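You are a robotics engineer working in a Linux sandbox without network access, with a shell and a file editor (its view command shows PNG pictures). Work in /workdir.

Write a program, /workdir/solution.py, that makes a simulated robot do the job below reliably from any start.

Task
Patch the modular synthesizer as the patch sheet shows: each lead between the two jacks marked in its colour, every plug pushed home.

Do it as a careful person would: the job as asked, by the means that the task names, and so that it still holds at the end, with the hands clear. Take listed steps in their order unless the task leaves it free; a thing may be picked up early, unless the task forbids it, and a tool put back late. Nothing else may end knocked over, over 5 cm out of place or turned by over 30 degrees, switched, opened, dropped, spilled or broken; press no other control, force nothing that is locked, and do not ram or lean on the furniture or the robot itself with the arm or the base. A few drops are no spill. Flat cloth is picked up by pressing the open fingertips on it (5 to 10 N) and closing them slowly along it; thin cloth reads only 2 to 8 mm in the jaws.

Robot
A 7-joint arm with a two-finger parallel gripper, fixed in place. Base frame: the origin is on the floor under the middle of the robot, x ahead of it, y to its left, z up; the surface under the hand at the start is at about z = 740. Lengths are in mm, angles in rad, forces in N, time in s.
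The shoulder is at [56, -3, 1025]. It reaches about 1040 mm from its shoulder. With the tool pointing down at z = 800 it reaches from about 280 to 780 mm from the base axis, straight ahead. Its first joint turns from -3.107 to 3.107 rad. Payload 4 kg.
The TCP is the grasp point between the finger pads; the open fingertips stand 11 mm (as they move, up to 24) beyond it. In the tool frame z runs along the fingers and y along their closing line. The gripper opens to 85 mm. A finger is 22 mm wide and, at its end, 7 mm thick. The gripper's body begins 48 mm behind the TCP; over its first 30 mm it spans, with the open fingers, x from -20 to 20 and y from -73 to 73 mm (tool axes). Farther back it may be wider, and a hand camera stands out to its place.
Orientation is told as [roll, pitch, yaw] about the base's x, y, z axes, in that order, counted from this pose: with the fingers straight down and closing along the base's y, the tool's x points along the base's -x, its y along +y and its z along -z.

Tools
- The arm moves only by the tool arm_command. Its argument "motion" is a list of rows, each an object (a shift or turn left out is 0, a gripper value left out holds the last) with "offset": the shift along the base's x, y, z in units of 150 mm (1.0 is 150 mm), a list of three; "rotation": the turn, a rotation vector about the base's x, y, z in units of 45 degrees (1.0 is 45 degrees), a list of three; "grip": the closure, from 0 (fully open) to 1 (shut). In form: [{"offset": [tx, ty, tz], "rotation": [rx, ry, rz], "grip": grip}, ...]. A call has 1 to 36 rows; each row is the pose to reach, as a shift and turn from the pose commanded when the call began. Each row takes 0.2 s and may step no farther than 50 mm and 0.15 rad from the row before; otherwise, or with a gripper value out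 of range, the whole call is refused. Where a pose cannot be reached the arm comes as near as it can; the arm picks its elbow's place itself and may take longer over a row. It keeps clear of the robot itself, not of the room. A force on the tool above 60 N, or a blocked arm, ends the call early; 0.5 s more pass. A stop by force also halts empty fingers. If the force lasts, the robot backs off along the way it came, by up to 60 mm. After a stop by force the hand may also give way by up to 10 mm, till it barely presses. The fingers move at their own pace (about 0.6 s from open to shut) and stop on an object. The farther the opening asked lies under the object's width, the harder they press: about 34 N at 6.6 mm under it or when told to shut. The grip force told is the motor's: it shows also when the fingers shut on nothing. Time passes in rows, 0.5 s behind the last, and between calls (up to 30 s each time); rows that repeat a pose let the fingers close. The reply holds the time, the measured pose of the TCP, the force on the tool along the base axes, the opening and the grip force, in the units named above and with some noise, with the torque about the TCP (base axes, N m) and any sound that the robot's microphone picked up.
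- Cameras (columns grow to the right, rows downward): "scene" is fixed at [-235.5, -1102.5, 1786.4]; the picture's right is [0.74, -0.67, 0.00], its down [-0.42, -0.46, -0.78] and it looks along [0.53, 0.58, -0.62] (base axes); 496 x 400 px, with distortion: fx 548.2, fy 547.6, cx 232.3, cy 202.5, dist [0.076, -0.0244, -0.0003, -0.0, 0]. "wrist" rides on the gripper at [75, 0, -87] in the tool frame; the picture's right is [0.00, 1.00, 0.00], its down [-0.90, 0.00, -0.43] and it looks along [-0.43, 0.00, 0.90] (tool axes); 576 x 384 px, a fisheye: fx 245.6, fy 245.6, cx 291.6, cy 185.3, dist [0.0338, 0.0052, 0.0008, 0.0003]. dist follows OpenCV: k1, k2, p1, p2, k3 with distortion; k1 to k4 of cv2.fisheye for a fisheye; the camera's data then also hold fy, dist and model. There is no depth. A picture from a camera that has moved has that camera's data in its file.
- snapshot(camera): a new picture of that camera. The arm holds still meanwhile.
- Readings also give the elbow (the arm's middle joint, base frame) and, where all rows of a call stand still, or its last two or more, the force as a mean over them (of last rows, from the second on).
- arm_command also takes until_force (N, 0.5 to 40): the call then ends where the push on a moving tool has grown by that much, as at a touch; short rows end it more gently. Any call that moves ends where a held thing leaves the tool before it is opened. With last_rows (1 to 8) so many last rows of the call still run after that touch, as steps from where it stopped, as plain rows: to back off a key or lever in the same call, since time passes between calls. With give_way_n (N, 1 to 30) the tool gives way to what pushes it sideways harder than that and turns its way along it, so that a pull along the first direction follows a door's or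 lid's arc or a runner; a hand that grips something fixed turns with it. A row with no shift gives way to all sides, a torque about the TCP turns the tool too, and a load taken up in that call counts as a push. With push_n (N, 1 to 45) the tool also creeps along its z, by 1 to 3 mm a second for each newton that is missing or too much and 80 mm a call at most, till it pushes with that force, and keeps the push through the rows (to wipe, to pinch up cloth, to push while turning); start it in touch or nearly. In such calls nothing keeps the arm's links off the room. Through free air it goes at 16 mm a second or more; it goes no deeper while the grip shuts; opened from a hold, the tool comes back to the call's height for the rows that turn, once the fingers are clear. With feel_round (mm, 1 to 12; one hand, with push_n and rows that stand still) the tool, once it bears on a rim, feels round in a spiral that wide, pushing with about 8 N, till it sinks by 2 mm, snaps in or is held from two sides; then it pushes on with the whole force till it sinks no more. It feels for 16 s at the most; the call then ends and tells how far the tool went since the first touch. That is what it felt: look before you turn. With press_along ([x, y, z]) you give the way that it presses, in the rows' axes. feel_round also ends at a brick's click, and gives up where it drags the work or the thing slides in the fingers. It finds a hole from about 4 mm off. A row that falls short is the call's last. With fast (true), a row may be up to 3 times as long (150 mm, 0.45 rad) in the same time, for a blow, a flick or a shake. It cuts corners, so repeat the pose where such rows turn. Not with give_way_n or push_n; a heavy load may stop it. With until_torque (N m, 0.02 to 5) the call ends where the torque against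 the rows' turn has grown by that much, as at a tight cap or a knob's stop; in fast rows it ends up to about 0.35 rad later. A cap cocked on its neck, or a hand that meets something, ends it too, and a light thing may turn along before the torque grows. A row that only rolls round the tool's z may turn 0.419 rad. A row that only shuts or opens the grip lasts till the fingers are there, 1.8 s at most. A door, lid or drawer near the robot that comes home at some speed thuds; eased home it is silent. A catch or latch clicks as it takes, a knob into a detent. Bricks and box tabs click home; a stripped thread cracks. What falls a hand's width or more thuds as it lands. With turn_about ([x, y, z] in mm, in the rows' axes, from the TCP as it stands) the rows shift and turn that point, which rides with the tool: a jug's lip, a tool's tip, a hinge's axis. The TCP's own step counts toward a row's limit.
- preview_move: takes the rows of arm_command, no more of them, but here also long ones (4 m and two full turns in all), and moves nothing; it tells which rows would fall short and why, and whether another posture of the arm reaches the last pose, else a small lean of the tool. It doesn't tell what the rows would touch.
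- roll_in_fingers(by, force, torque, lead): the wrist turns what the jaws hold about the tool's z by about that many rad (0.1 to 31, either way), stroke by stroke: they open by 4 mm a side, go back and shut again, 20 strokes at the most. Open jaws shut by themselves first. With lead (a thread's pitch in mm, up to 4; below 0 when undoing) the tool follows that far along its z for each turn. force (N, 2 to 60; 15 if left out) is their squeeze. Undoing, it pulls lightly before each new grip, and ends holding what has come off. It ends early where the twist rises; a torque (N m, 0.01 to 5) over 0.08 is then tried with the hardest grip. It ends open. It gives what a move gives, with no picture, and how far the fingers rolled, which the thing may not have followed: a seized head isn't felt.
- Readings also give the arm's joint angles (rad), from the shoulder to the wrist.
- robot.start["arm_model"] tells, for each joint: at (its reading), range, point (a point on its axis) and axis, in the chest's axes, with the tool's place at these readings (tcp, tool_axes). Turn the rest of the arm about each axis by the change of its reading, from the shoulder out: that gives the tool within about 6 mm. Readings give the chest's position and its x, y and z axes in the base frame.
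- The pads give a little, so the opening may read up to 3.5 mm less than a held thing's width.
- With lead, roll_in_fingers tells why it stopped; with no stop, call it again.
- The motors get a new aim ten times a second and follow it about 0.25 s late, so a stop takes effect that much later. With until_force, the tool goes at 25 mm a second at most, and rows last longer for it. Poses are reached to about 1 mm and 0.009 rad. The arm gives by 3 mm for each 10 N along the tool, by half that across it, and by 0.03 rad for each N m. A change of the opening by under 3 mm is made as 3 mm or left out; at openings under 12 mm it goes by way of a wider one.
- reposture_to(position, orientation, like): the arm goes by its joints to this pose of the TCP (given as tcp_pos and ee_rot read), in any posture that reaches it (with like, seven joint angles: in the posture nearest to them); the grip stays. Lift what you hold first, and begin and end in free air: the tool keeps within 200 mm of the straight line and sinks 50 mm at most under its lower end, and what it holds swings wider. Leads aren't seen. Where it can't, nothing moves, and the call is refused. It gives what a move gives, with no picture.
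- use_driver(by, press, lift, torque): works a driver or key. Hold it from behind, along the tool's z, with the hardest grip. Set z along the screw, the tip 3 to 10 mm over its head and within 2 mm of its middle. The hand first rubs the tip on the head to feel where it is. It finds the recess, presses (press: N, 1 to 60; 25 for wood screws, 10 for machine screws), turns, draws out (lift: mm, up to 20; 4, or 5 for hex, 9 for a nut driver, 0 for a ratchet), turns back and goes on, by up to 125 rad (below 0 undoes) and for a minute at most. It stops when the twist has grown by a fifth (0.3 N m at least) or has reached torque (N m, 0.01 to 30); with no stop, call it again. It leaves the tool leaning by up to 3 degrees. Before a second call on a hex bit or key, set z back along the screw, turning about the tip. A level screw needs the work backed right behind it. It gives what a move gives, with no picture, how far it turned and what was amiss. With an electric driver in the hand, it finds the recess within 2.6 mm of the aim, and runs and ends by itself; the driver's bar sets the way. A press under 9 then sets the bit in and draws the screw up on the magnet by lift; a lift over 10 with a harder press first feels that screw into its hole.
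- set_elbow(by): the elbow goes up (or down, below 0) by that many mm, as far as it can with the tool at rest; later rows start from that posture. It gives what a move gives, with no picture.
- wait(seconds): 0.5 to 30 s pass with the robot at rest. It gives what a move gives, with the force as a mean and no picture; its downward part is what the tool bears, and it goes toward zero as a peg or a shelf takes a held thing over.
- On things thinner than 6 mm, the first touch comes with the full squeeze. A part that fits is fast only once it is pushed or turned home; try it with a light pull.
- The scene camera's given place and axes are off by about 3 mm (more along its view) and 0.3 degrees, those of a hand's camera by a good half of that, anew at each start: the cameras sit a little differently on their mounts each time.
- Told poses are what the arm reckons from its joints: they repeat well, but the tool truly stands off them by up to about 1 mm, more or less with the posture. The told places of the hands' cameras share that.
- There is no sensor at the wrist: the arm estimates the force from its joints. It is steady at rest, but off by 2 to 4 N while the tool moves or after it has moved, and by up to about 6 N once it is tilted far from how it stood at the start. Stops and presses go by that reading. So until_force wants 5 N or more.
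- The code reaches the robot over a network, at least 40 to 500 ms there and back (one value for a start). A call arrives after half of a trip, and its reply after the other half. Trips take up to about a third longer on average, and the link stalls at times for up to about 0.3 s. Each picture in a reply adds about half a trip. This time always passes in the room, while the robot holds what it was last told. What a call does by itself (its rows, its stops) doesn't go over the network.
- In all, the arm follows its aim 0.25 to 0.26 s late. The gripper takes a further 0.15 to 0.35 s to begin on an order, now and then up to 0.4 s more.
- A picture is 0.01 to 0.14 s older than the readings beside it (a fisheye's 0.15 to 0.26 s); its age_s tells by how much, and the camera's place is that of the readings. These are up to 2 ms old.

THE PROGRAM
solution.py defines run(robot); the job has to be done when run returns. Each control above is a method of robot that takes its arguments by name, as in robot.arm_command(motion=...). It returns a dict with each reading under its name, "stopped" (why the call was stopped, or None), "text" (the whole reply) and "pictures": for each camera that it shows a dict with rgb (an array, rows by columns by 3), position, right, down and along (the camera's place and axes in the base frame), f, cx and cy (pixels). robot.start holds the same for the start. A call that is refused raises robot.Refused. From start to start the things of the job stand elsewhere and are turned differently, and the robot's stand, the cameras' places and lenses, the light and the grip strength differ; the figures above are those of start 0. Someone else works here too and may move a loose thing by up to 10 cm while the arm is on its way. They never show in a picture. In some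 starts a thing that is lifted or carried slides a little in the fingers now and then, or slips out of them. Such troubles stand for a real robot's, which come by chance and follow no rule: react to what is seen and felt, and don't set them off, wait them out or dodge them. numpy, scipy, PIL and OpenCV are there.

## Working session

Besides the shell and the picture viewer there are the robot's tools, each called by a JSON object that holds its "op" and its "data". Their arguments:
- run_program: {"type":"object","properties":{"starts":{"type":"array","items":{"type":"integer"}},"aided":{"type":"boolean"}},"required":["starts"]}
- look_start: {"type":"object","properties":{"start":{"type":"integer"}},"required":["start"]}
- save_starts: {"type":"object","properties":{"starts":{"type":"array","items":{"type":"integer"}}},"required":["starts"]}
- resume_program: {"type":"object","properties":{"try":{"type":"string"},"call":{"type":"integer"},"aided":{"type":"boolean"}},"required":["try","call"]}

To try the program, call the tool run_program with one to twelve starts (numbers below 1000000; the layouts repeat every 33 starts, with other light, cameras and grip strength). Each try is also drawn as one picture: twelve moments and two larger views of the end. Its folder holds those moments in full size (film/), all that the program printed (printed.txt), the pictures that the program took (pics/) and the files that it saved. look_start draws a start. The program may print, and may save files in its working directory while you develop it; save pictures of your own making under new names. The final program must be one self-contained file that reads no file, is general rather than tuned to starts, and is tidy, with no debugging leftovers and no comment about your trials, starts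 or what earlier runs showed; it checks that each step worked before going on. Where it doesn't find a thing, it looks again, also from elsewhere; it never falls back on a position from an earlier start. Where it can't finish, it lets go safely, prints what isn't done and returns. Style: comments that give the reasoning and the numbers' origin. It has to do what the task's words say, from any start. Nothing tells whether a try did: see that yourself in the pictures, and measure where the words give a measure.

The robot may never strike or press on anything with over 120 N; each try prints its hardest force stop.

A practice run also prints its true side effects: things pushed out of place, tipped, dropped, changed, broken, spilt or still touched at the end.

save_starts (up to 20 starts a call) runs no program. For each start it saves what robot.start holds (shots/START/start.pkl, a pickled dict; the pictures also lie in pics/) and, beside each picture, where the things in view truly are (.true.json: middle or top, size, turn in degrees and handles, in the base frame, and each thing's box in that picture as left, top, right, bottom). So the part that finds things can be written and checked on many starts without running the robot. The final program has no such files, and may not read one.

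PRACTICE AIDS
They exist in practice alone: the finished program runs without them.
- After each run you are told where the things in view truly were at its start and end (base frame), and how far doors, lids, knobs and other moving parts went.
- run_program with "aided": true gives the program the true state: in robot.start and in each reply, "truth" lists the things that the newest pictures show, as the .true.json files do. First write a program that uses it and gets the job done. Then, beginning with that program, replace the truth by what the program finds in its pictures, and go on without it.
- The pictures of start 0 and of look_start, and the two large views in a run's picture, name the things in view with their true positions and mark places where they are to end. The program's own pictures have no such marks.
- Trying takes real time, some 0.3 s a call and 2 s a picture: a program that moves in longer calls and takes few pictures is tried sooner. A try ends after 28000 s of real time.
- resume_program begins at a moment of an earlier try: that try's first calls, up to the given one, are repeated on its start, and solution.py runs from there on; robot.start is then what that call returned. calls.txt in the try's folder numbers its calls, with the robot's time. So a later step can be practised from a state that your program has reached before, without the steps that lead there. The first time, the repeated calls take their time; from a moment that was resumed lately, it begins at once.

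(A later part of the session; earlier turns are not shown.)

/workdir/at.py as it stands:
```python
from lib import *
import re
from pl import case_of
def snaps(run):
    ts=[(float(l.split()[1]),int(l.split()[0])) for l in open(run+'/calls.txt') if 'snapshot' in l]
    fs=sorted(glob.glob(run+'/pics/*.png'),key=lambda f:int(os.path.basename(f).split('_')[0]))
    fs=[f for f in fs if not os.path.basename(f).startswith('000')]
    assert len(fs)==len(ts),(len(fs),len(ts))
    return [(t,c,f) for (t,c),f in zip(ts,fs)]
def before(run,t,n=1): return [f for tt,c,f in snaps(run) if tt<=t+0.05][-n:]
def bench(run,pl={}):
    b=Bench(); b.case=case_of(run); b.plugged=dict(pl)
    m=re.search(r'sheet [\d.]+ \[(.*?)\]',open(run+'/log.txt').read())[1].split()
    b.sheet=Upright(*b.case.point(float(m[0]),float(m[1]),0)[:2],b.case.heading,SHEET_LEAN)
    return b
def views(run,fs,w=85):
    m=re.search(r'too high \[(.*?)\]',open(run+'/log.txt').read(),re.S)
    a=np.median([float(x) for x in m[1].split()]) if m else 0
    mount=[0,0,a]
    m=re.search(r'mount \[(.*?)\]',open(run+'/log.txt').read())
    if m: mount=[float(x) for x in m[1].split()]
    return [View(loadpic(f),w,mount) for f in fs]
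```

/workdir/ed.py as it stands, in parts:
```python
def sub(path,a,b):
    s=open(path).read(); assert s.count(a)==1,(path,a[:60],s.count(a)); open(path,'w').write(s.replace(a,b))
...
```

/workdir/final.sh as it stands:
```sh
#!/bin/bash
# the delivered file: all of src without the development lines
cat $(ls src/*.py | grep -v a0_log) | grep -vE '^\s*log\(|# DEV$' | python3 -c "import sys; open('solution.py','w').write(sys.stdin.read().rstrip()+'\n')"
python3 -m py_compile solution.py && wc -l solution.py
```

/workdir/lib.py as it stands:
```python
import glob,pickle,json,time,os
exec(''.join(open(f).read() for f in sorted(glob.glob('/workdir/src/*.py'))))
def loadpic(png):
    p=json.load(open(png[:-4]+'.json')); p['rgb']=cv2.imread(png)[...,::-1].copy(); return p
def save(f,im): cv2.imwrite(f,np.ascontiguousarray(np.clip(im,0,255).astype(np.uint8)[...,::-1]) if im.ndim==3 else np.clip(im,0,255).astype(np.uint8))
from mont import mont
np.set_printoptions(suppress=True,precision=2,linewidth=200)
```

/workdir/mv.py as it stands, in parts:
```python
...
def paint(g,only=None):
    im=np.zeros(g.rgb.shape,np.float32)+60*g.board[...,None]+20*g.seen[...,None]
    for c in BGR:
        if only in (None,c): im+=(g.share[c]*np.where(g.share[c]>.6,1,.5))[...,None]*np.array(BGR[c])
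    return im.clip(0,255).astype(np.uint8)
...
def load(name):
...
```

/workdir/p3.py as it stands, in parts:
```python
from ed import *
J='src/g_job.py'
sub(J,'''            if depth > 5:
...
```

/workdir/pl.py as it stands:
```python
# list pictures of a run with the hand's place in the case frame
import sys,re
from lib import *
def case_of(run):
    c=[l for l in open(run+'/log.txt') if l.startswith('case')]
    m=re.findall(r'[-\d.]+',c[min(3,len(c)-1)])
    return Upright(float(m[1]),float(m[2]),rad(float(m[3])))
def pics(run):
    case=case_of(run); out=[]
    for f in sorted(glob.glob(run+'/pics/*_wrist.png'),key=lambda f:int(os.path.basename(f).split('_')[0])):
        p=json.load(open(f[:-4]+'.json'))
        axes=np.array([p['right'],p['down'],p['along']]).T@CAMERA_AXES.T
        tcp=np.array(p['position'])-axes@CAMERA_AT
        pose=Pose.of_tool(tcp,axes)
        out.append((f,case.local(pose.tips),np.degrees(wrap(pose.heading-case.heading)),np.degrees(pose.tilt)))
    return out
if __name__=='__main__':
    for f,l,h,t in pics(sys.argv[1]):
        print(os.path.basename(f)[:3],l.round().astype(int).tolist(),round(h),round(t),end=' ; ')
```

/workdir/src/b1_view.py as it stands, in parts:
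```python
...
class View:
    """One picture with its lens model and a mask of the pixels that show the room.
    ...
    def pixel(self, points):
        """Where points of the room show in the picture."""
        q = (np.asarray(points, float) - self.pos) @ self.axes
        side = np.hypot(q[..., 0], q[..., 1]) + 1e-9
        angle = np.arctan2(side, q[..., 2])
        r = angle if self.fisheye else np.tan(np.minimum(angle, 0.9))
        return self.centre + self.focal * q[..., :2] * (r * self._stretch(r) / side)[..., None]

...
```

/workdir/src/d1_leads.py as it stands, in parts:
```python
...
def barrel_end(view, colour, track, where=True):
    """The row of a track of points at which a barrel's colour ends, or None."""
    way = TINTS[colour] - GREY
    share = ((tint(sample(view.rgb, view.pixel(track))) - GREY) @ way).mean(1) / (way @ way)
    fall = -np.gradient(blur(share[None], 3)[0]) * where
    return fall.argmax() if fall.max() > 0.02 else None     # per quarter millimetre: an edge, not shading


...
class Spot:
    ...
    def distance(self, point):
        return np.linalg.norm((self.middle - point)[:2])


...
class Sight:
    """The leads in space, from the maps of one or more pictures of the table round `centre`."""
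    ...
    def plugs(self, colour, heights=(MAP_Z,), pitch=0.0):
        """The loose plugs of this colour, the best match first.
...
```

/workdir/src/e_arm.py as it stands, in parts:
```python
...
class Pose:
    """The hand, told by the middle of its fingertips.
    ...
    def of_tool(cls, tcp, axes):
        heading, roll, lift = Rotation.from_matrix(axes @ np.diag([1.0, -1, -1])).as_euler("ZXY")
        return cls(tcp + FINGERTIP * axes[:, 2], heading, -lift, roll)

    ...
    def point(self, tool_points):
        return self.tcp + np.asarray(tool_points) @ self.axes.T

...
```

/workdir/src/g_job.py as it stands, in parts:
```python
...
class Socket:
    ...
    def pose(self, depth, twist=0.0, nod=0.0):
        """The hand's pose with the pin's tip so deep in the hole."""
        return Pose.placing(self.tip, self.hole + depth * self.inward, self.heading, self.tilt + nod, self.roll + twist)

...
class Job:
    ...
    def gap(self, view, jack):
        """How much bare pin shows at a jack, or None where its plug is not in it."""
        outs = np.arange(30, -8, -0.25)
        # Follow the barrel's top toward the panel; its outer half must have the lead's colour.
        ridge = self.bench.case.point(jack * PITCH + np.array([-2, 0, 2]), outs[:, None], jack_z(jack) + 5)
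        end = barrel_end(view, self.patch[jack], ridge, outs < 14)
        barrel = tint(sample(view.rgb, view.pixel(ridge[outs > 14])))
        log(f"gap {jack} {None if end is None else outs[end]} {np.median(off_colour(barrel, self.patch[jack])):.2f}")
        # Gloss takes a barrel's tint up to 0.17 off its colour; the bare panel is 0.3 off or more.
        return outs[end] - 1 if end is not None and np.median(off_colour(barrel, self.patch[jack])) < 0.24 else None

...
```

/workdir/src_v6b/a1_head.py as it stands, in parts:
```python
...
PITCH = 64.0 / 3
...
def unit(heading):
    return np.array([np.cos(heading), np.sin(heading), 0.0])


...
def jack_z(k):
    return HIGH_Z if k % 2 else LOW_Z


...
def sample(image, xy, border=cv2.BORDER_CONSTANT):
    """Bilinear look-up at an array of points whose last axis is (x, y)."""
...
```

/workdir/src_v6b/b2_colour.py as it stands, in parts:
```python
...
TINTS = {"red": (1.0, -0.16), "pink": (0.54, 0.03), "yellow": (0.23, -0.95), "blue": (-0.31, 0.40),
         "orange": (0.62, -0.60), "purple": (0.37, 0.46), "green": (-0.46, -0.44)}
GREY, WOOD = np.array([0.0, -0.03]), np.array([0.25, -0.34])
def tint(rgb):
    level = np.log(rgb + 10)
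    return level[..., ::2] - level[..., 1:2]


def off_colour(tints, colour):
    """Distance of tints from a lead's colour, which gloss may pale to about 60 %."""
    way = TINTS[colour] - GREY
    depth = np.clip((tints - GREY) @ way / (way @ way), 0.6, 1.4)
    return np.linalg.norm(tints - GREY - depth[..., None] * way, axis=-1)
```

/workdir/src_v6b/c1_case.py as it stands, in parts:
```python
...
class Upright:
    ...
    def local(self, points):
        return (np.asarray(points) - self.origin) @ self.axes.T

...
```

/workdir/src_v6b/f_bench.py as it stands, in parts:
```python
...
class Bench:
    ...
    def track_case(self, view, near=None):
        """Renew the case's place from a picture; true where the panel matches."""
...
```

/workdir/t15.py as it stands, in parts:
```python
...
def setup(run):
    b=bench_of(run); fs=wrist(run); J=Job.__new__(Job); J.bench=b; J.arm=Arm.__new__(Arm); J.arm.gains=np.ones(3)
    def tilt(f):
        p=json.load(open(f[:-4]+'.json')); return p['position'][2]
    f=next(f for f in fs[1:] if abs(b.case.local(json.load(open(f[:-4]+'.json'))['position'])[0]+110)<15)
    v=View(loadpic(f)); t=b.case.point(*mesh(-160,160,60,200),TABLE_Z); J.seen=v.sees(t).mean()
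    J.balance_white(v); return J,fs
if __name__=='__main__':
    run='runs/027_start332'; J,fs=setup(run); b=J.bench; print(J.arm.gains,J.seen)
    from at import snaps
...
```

```bash
cd /workdir; cat > t16.py <<'E'
from t15 import *
from at import snaps
from mv import paint
run='runs/027_start332'; J,fs=setup(run); b=J.bench; SN=snaps(run); ims=[]
for t,c,f in SN:
    p=loadpic(f); L=b.case.local(p['position'])
    if 745<t<1330 and L[2]<960:
        row=[]; s='%.0f cam %s'%(t,L.round())
        for g in ((1,1,1),J.arm.gains):
            v=View(p,18,(0,0,3.5),g); pose=Pose.of_tool(v.tcp,v.tool_axes); m=np.append(pose.tips[:2],753.5)+3*unit(pose.heading)
            S=Sight([v],b,m,40); F=S.plugs('pink',m[2:],0)
            s+=' || '+' '.join('%s%s d%.0f'%('*'*(n[-1] in F),np.round(n[:-1],2),n[-1].distance(m)) for n in S.notes[:2])
            row.append(paint(S.grounds[0]))
        row.append(S.grounds[0].rgb[...,::-1].clip(0,255).astype(np.uint8)); im=np.ascontiguousarray(np.vstack(row)); cv2.putText(im,'%.0f'%t,(3,15),0,.5,(255,255,255)); ims.append(im); print(s)
cv2.imwrite('v/z.png',np.hstack(ims[:8]))
E
timeout 500 python3 t16.py; awk '$2>745 && $2<935' runs/027_start332/calls.txt | cut -c1-110 | head -90
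```

```text
764 cam [-342.  -83.  913.] || [ 0.38  0.2   0.26  0.96  2.45 -0.  ] d14 || *[ 0.99  1.    0.06 11.26  2.33  0.02] d1
788 cam [-371.  -86.  913.] || [0.8  0.33 0.1  0.57 0.73 0.  ] d28 || *[ 0.99  1.    0.07 11.28  2.33  0.05] d1 [ 0.84  1.    0.98  4.52  0.68 -0.87] d53
888 cam [-291.   72.  914.] || [ 0.76  1.    0.26  5.64  0.94 -0.11] d50 [0.7  1.   0.41 5.63 0.97 0.07] d49 || *[ 0.99  1.    0.07 11.54  2.64  0.03] d1 [ 0.99  1.    0.06 11.53  2.64  0.03] d1
1056 cam [-72. 179. 905.] || *[ 0.68  1.    0.06 11.4   1.45 -0.03] d1 [0.55 1.   1.   5.73 0.45 0.02] d40 || *[ 0.69  1.    0.05 11.36  1.47 -0.03] d1 [0.56 1.   1.   5.7  0.45 0.03] d40
1230 cam [314.  83. 914.] || *[ 0.82  1.    0.14 11.88  1.59  0.04] d1 || *[ 0.82  1.    0.13 11.86  1.58  0.04] d1
1306 cam [334.  45. 909.] || *[ 0.82  0.97  0.31  5.82  1.58 -0.03] d4 [ 0.71  0.83  0.54  3.64  0.95 -0.19] d47 || *[ 0.99  1.    0.06 11.48  2.38  0.01] d39 *[ 0.97  1.    0.08 11.7   2.32  0.02] d1
304 745.3 s arm_command
305 746.5 s arm_command
306 748.6 s arm_command
307 748.7 s snapshot
308 750.9 s arm_command
309 751.0 s snapshot
310 753.1 s arm_command
311 753.2 s snapshot
312 762.1 s arm_command
313 764.1 s arm_command
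314 764.3 s snapshot
315 765.4 s arm_command
316 767.0 s arm_command
317 767.8 s arm_command
318 768.6 s arm_command
319 771.3 s arm_command
320 771.4 s snapshot
321 773.7 s arm_command
322 773.9 s snapshot
323 776.0 s arm_command
324 776.2 s snapshot
325 784.8 s arm_command
326 787.6 s arm_command
327 787.7 s snapshot
328 788.9 s arm_command
329 790.5 s arm_command
330 791.4 s arm_command
331 792.2 s arm_command
332 795.0 s arm_command
333 795.1 s snapshot
334 797.2 s arm_command
335 797.4 s snapshot
336 799.4 s arm_command
337 799.5 s snapshot
338 807.3 s arm_command
339 809.4 s arm_command
340 810.8 s arm_command
341 812.6 s arm_command
342 813.5 s arm_command
343 815.5 s arm_command
344 834.6 s arm_command
345 835.8 s arm_command
346 837.6 s arm_command
347 841.0 s arm_command
348 841.1 s snapshot
349 843.1 s arm_command
350 843.2 s snapshot
351 845.1 s arm_command
352 845.3 s snapshot
353 855.1 s arm_command
354 857.3 s arm_command
355 859.5 s arm_command
356 861.8 s arm_command
357 862.6 s arm_command
358 863.9 s arm_command
359 865.5 s arm_command
360 866.7 s arm_command
361 868.7 s arm_command
362 872.2 s arm_command
363 872.3 s snapshot
364 874.2 s arm_command
365 874.3 s snapshot
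366 876.3 s arm_command
367 876.4 s snapshot
368 885.5 s arm_command
369 887.5 s arm_command
370 887.7 s snapshot
371 889.0 s arm_command
372 891.4 s arm_command
373 892.2 s arm_command
374 893.0 s arm_command
375 896.3 s arm_command
376 896.4 s snapshot
377 898.4 s arm_command
378 898.5 s snapshot
379 900.5 s arm_command
380 900.7 s snapshot
381 909.3 s arm_command
382 911.5 s arm_command
383 913.0 s arm_command
384 914.9 s arm_command
385 915.7 s arm_command
386 916.8 s arm_command
387 919.6 s arm_command
388 920.8 s arm_command
389 922.9 s arm_command
390 926.5 s arm_command
391 926.6 s snapshot
392 928.5 s arm_command
393 928.7 s snapshot
```

View /workdir/v/z.png

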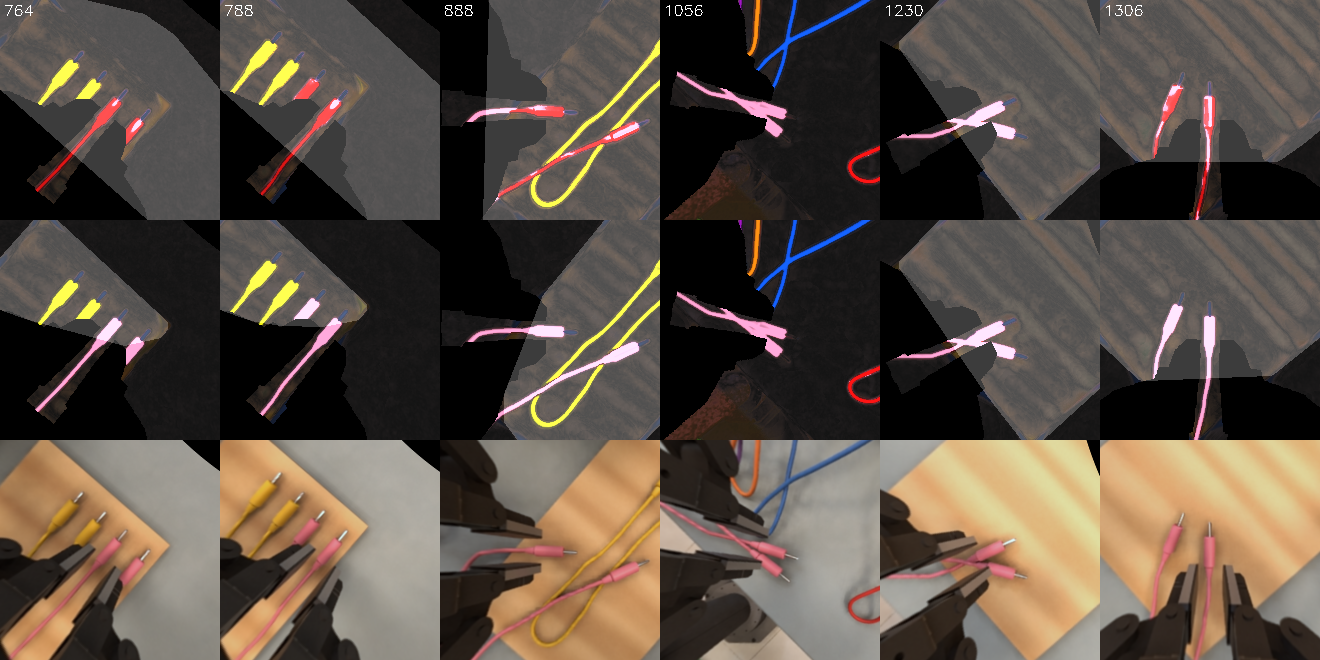

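```bash
cd /workdir; cat > t17.py <<'E'
from t15 import *
PATCH={6:'green',4:'green',2:'blue',-2:'blue',5:'purple',0:'purple',3:'orange',1:'orange',-7:'red',-4:'red',-6:'pink',-3:'pink',-5:'yellow',-1:'yellow'}
def measure(J,view,jack):
    outs=np.arange(30,-8,-0.25); ridge=J.bench.case.point(jack*PITCH+np.array([-2,0,2]),outs[:,None],jack_z(jack)+5)
    end=barrel_end(view,PATCH[jack],ridge,outs<14); barrel=tint(sample(view.rgb,view.pixel(ridge[outs>14]))); way=TINTS[PATCH[jack]]-GREY
    return (np.nan if end is None else outs[end]-1),np.median(off_colour(barrel,PATCH[jack])),np.median((barrel-GREY)@way/(way@way))
def one(run):
    J,fs=setup(run); b=J.bench; out=[]
    pos=lambda f:b.case.local(json.load(open(f[:-4]+'.json'))['position'])
    first=[next(f for f in fs[1:] if abs(pos(f)[0]-u)<15 and pos(f)[2]<1030) for u in (-110,110)]
    for full,F in ((0,first),(1,fs[-3:])):
        for f in F:
            v=View(loadpic(f),85,(0,0,0),J.arm.gains); b.track_case(v); mid=round(b.case.local(v.pos)[0]/PITCH)
            for k in PATCH:
                if abs(k-mid)<=2: out.append((int(run[-3:]),full,k,*measure(J,v,k)))
    return out
if __name__=='__main__':
    with Pool(2) as p: R=np.array(sum(p.map(one,sorted(glob.glob('runs/027_*'))+[r for r in sorted(glob.glob('runs/02[45]_*')) if '244' not in r]),[]))
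    np.save('v/gaps.npy',R); R[(R[:,0]==332)&(R[:,2]==-6),1]=0
    for k in sorted(PATCH):
        F=R[(R[:,2]==k)&(R[:,1]==1)]; E=R[(R[:,2]==k)&(R[:,1]==0)]
        print(k,PATCH[k],'full n%d gap %.1f..%.1f off max %.2f depth min %.2f'%(len(F),np.nanmin(F[:,3]),np.nanmax(F[:,3]),F[:,4].max(),F[:,5].min()),'none',np.isnan(F[:,3]).sum(),'| empty n%d'%len(E),len(E) and 'off min %.2f depth max %.2f ends %d'%(E[:,4].min(),E[:,5].max(),(~np.isnan(E[:,3])).sum()))
    print(R[(R[:,0]==332)&(R[:,2]==-6)])
E
time timeout 570 python3 t17.py
```

```text
-7 red full n29 gap -1.5..1.2 off max 0.04 depth min 0.67 none 0 | empty n29 off min 0.45 depth max 0.16 ends 0
-6 pink full n28 gap -3.2..0.2 off max 0.03 depth min 1.02 none 0 | empty n30 off min 0.26 depth max 0.15 ends 1
-5 yellow full n29 gap -4.0..1.8 off max 0.13 depth min 0.53 none 0 | empty n29 off min 0.46 depth max 0.12 ends 0
-4 red full n29 gap -1.5..1.2 off max 0.04 depth min 0.87 none 0 | empty n29 off min 0.54 depth max 0.06 ends 0
-3 pink full n29 gap -2.0..1.0 off max 0.10 depth min 0.46 none 0 | empty n27 off min 0.25 depth max 0.14 ends 0
-2 blue full n29 gap -1.8..1.0 off max 0.05 depth min 0.68 none 0 | empty n0 0
-1 yellow full n29 gap -2.5..1.5 off max 0.12 depth min 0.55 none 0 | empty n0 0
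0 purple full n29 gap -2.0..1.5 off max 0.07 depth min 0.80 none 0 | empty n0 0
1 orange full n29 gap -3.2..1.8 off max 0.08 depth min 0.53 none 0 | empty n0 0
2 blue full n29 gap -1.5..1.2 off max 0.04 depth min 0.70 none 0 | empty n0 0
3 orange full n29 gap -2.2..1.2 off max 0.11 depth min 0.49 none 0 | empty n29 off min 0.40 depth max 0.13 ends 0
4 green full n29 gap -2.0..0.8 off max 0.07 depth min 0.86 none 0 | empty n29 off min 0.37 depth max -0.01 ends 0
5 purple full n29 gap -1.8..1.5 off max 0.04 depth min 0.80 none 0 | empty n29 off min 0.38 depth max 0.02 ends 0
6 green full n29 gap -1.5..1.5 off max 0.06 depth min 0.82 none 0 | empty n29 off min 0.37 depth max 0.01 ends 0
[[332.     0.    -6.      nan   0.28   0.08]
 [332.     0.    -6.     1.25   0.26   0.15]]
real	2m15.319s
user	4m4.736s
sys	0m4.791s
```

```bash
cd /workdir; python3 - <<'E'
from ed import *
G='src/g_job.py'
sub(G,"# Gloss takes a barrel's tint up to 0.17 off its colour; the bare panel is 0.3 off or more.","# Gloss takes a barrel's tint up to 0.13 off its colour; the bare panel is 0.25 off or more.")
sub(G,"self.patch[jack])) < 0.24 else None","self.patch[jack])) < 0.19 else None")
E
cp -r src src_v7; ./final.sh; python3 names.py; diff solution_v6_final.py solution.py; awk 'length>120{print FNR": "length}' solution.py
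```

```text
1661 solution.py
unused run
long []
119c119,120
<     `mount` is how far the hand camera sits off its told place, in its own axes."""
---
>     `mount` is how far the hand camera sits off its told place, in its own axes;
>     `gains` take away its colour cast."""
121,122c122,123
<     def __init__(self, picture, opening=85.0, mount=(0, 0, 0)):
<         self.rgb = np.asarray(picture["rgb"], np.float32)
---
>     def __init__(self, picture, opening=85.0, mount=(0, 0, 0), gains=(1, 1, 1)):
>         self.rgb = np.asarray(picture["rgb"], np.float32) * np.float32(gains)
490c491
<         if greyish.sum() > 2000:    # the table gives the white balance
---
>         if greyish.sum() > 2000:    # the table round about refines the white balance
804c805
<         self.mount = np.zeros(3)
---
>         self.mount, self.gains = np.zeros(3), np.ones(3)
909c910,911
<         view = View(self.robot.snapshot(camera=camera)["pictures"][camera], self.width, self.mount)
---
>         picture = self.robot.snapshot(camera=camera)["pictures"][camera]
>         view = View(picture, self.width, self.mount, self.gains) if camera == "wrist" else View(picture)
1101a1104,1109
>     def balance_white(self, view):
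>         """The table before the panel is grey: whatever else it shows is the cast of light and camera."""
>         table = self.bench.case.point(*mesh(-160, 160, 60, 200), TABLE_Z)
>         red, blue = np.median(tint(sample(view.rgb, view.pixel(table[view.sees(table)]))), 0) - GREY
>         self.arm.gains *= np.exp([-red, 0, -blue])
> 
1156,1157c1164,1165
<         # Gloss takes a barrel's tint up to 0.17 off its colour; the bare panel is 0.3 off or more.
<         return outs[end] - 1 if end is not None and np.median(off_colour(barrel, self.patch[jack])) < 0.24 else None
---
>         # Gloss takes a barrel's tint up to 0.13 off its colour; the bare panel is 0.25 off or more.
>         return outs[end] - 1 if end is not None and np.median(off_colour(barrel, self.patch[jack])) < 0.19 else None
1630c1638
<         self.face_panel(-110)
---
>         self.balance_white(self.face_panel(-110))
```

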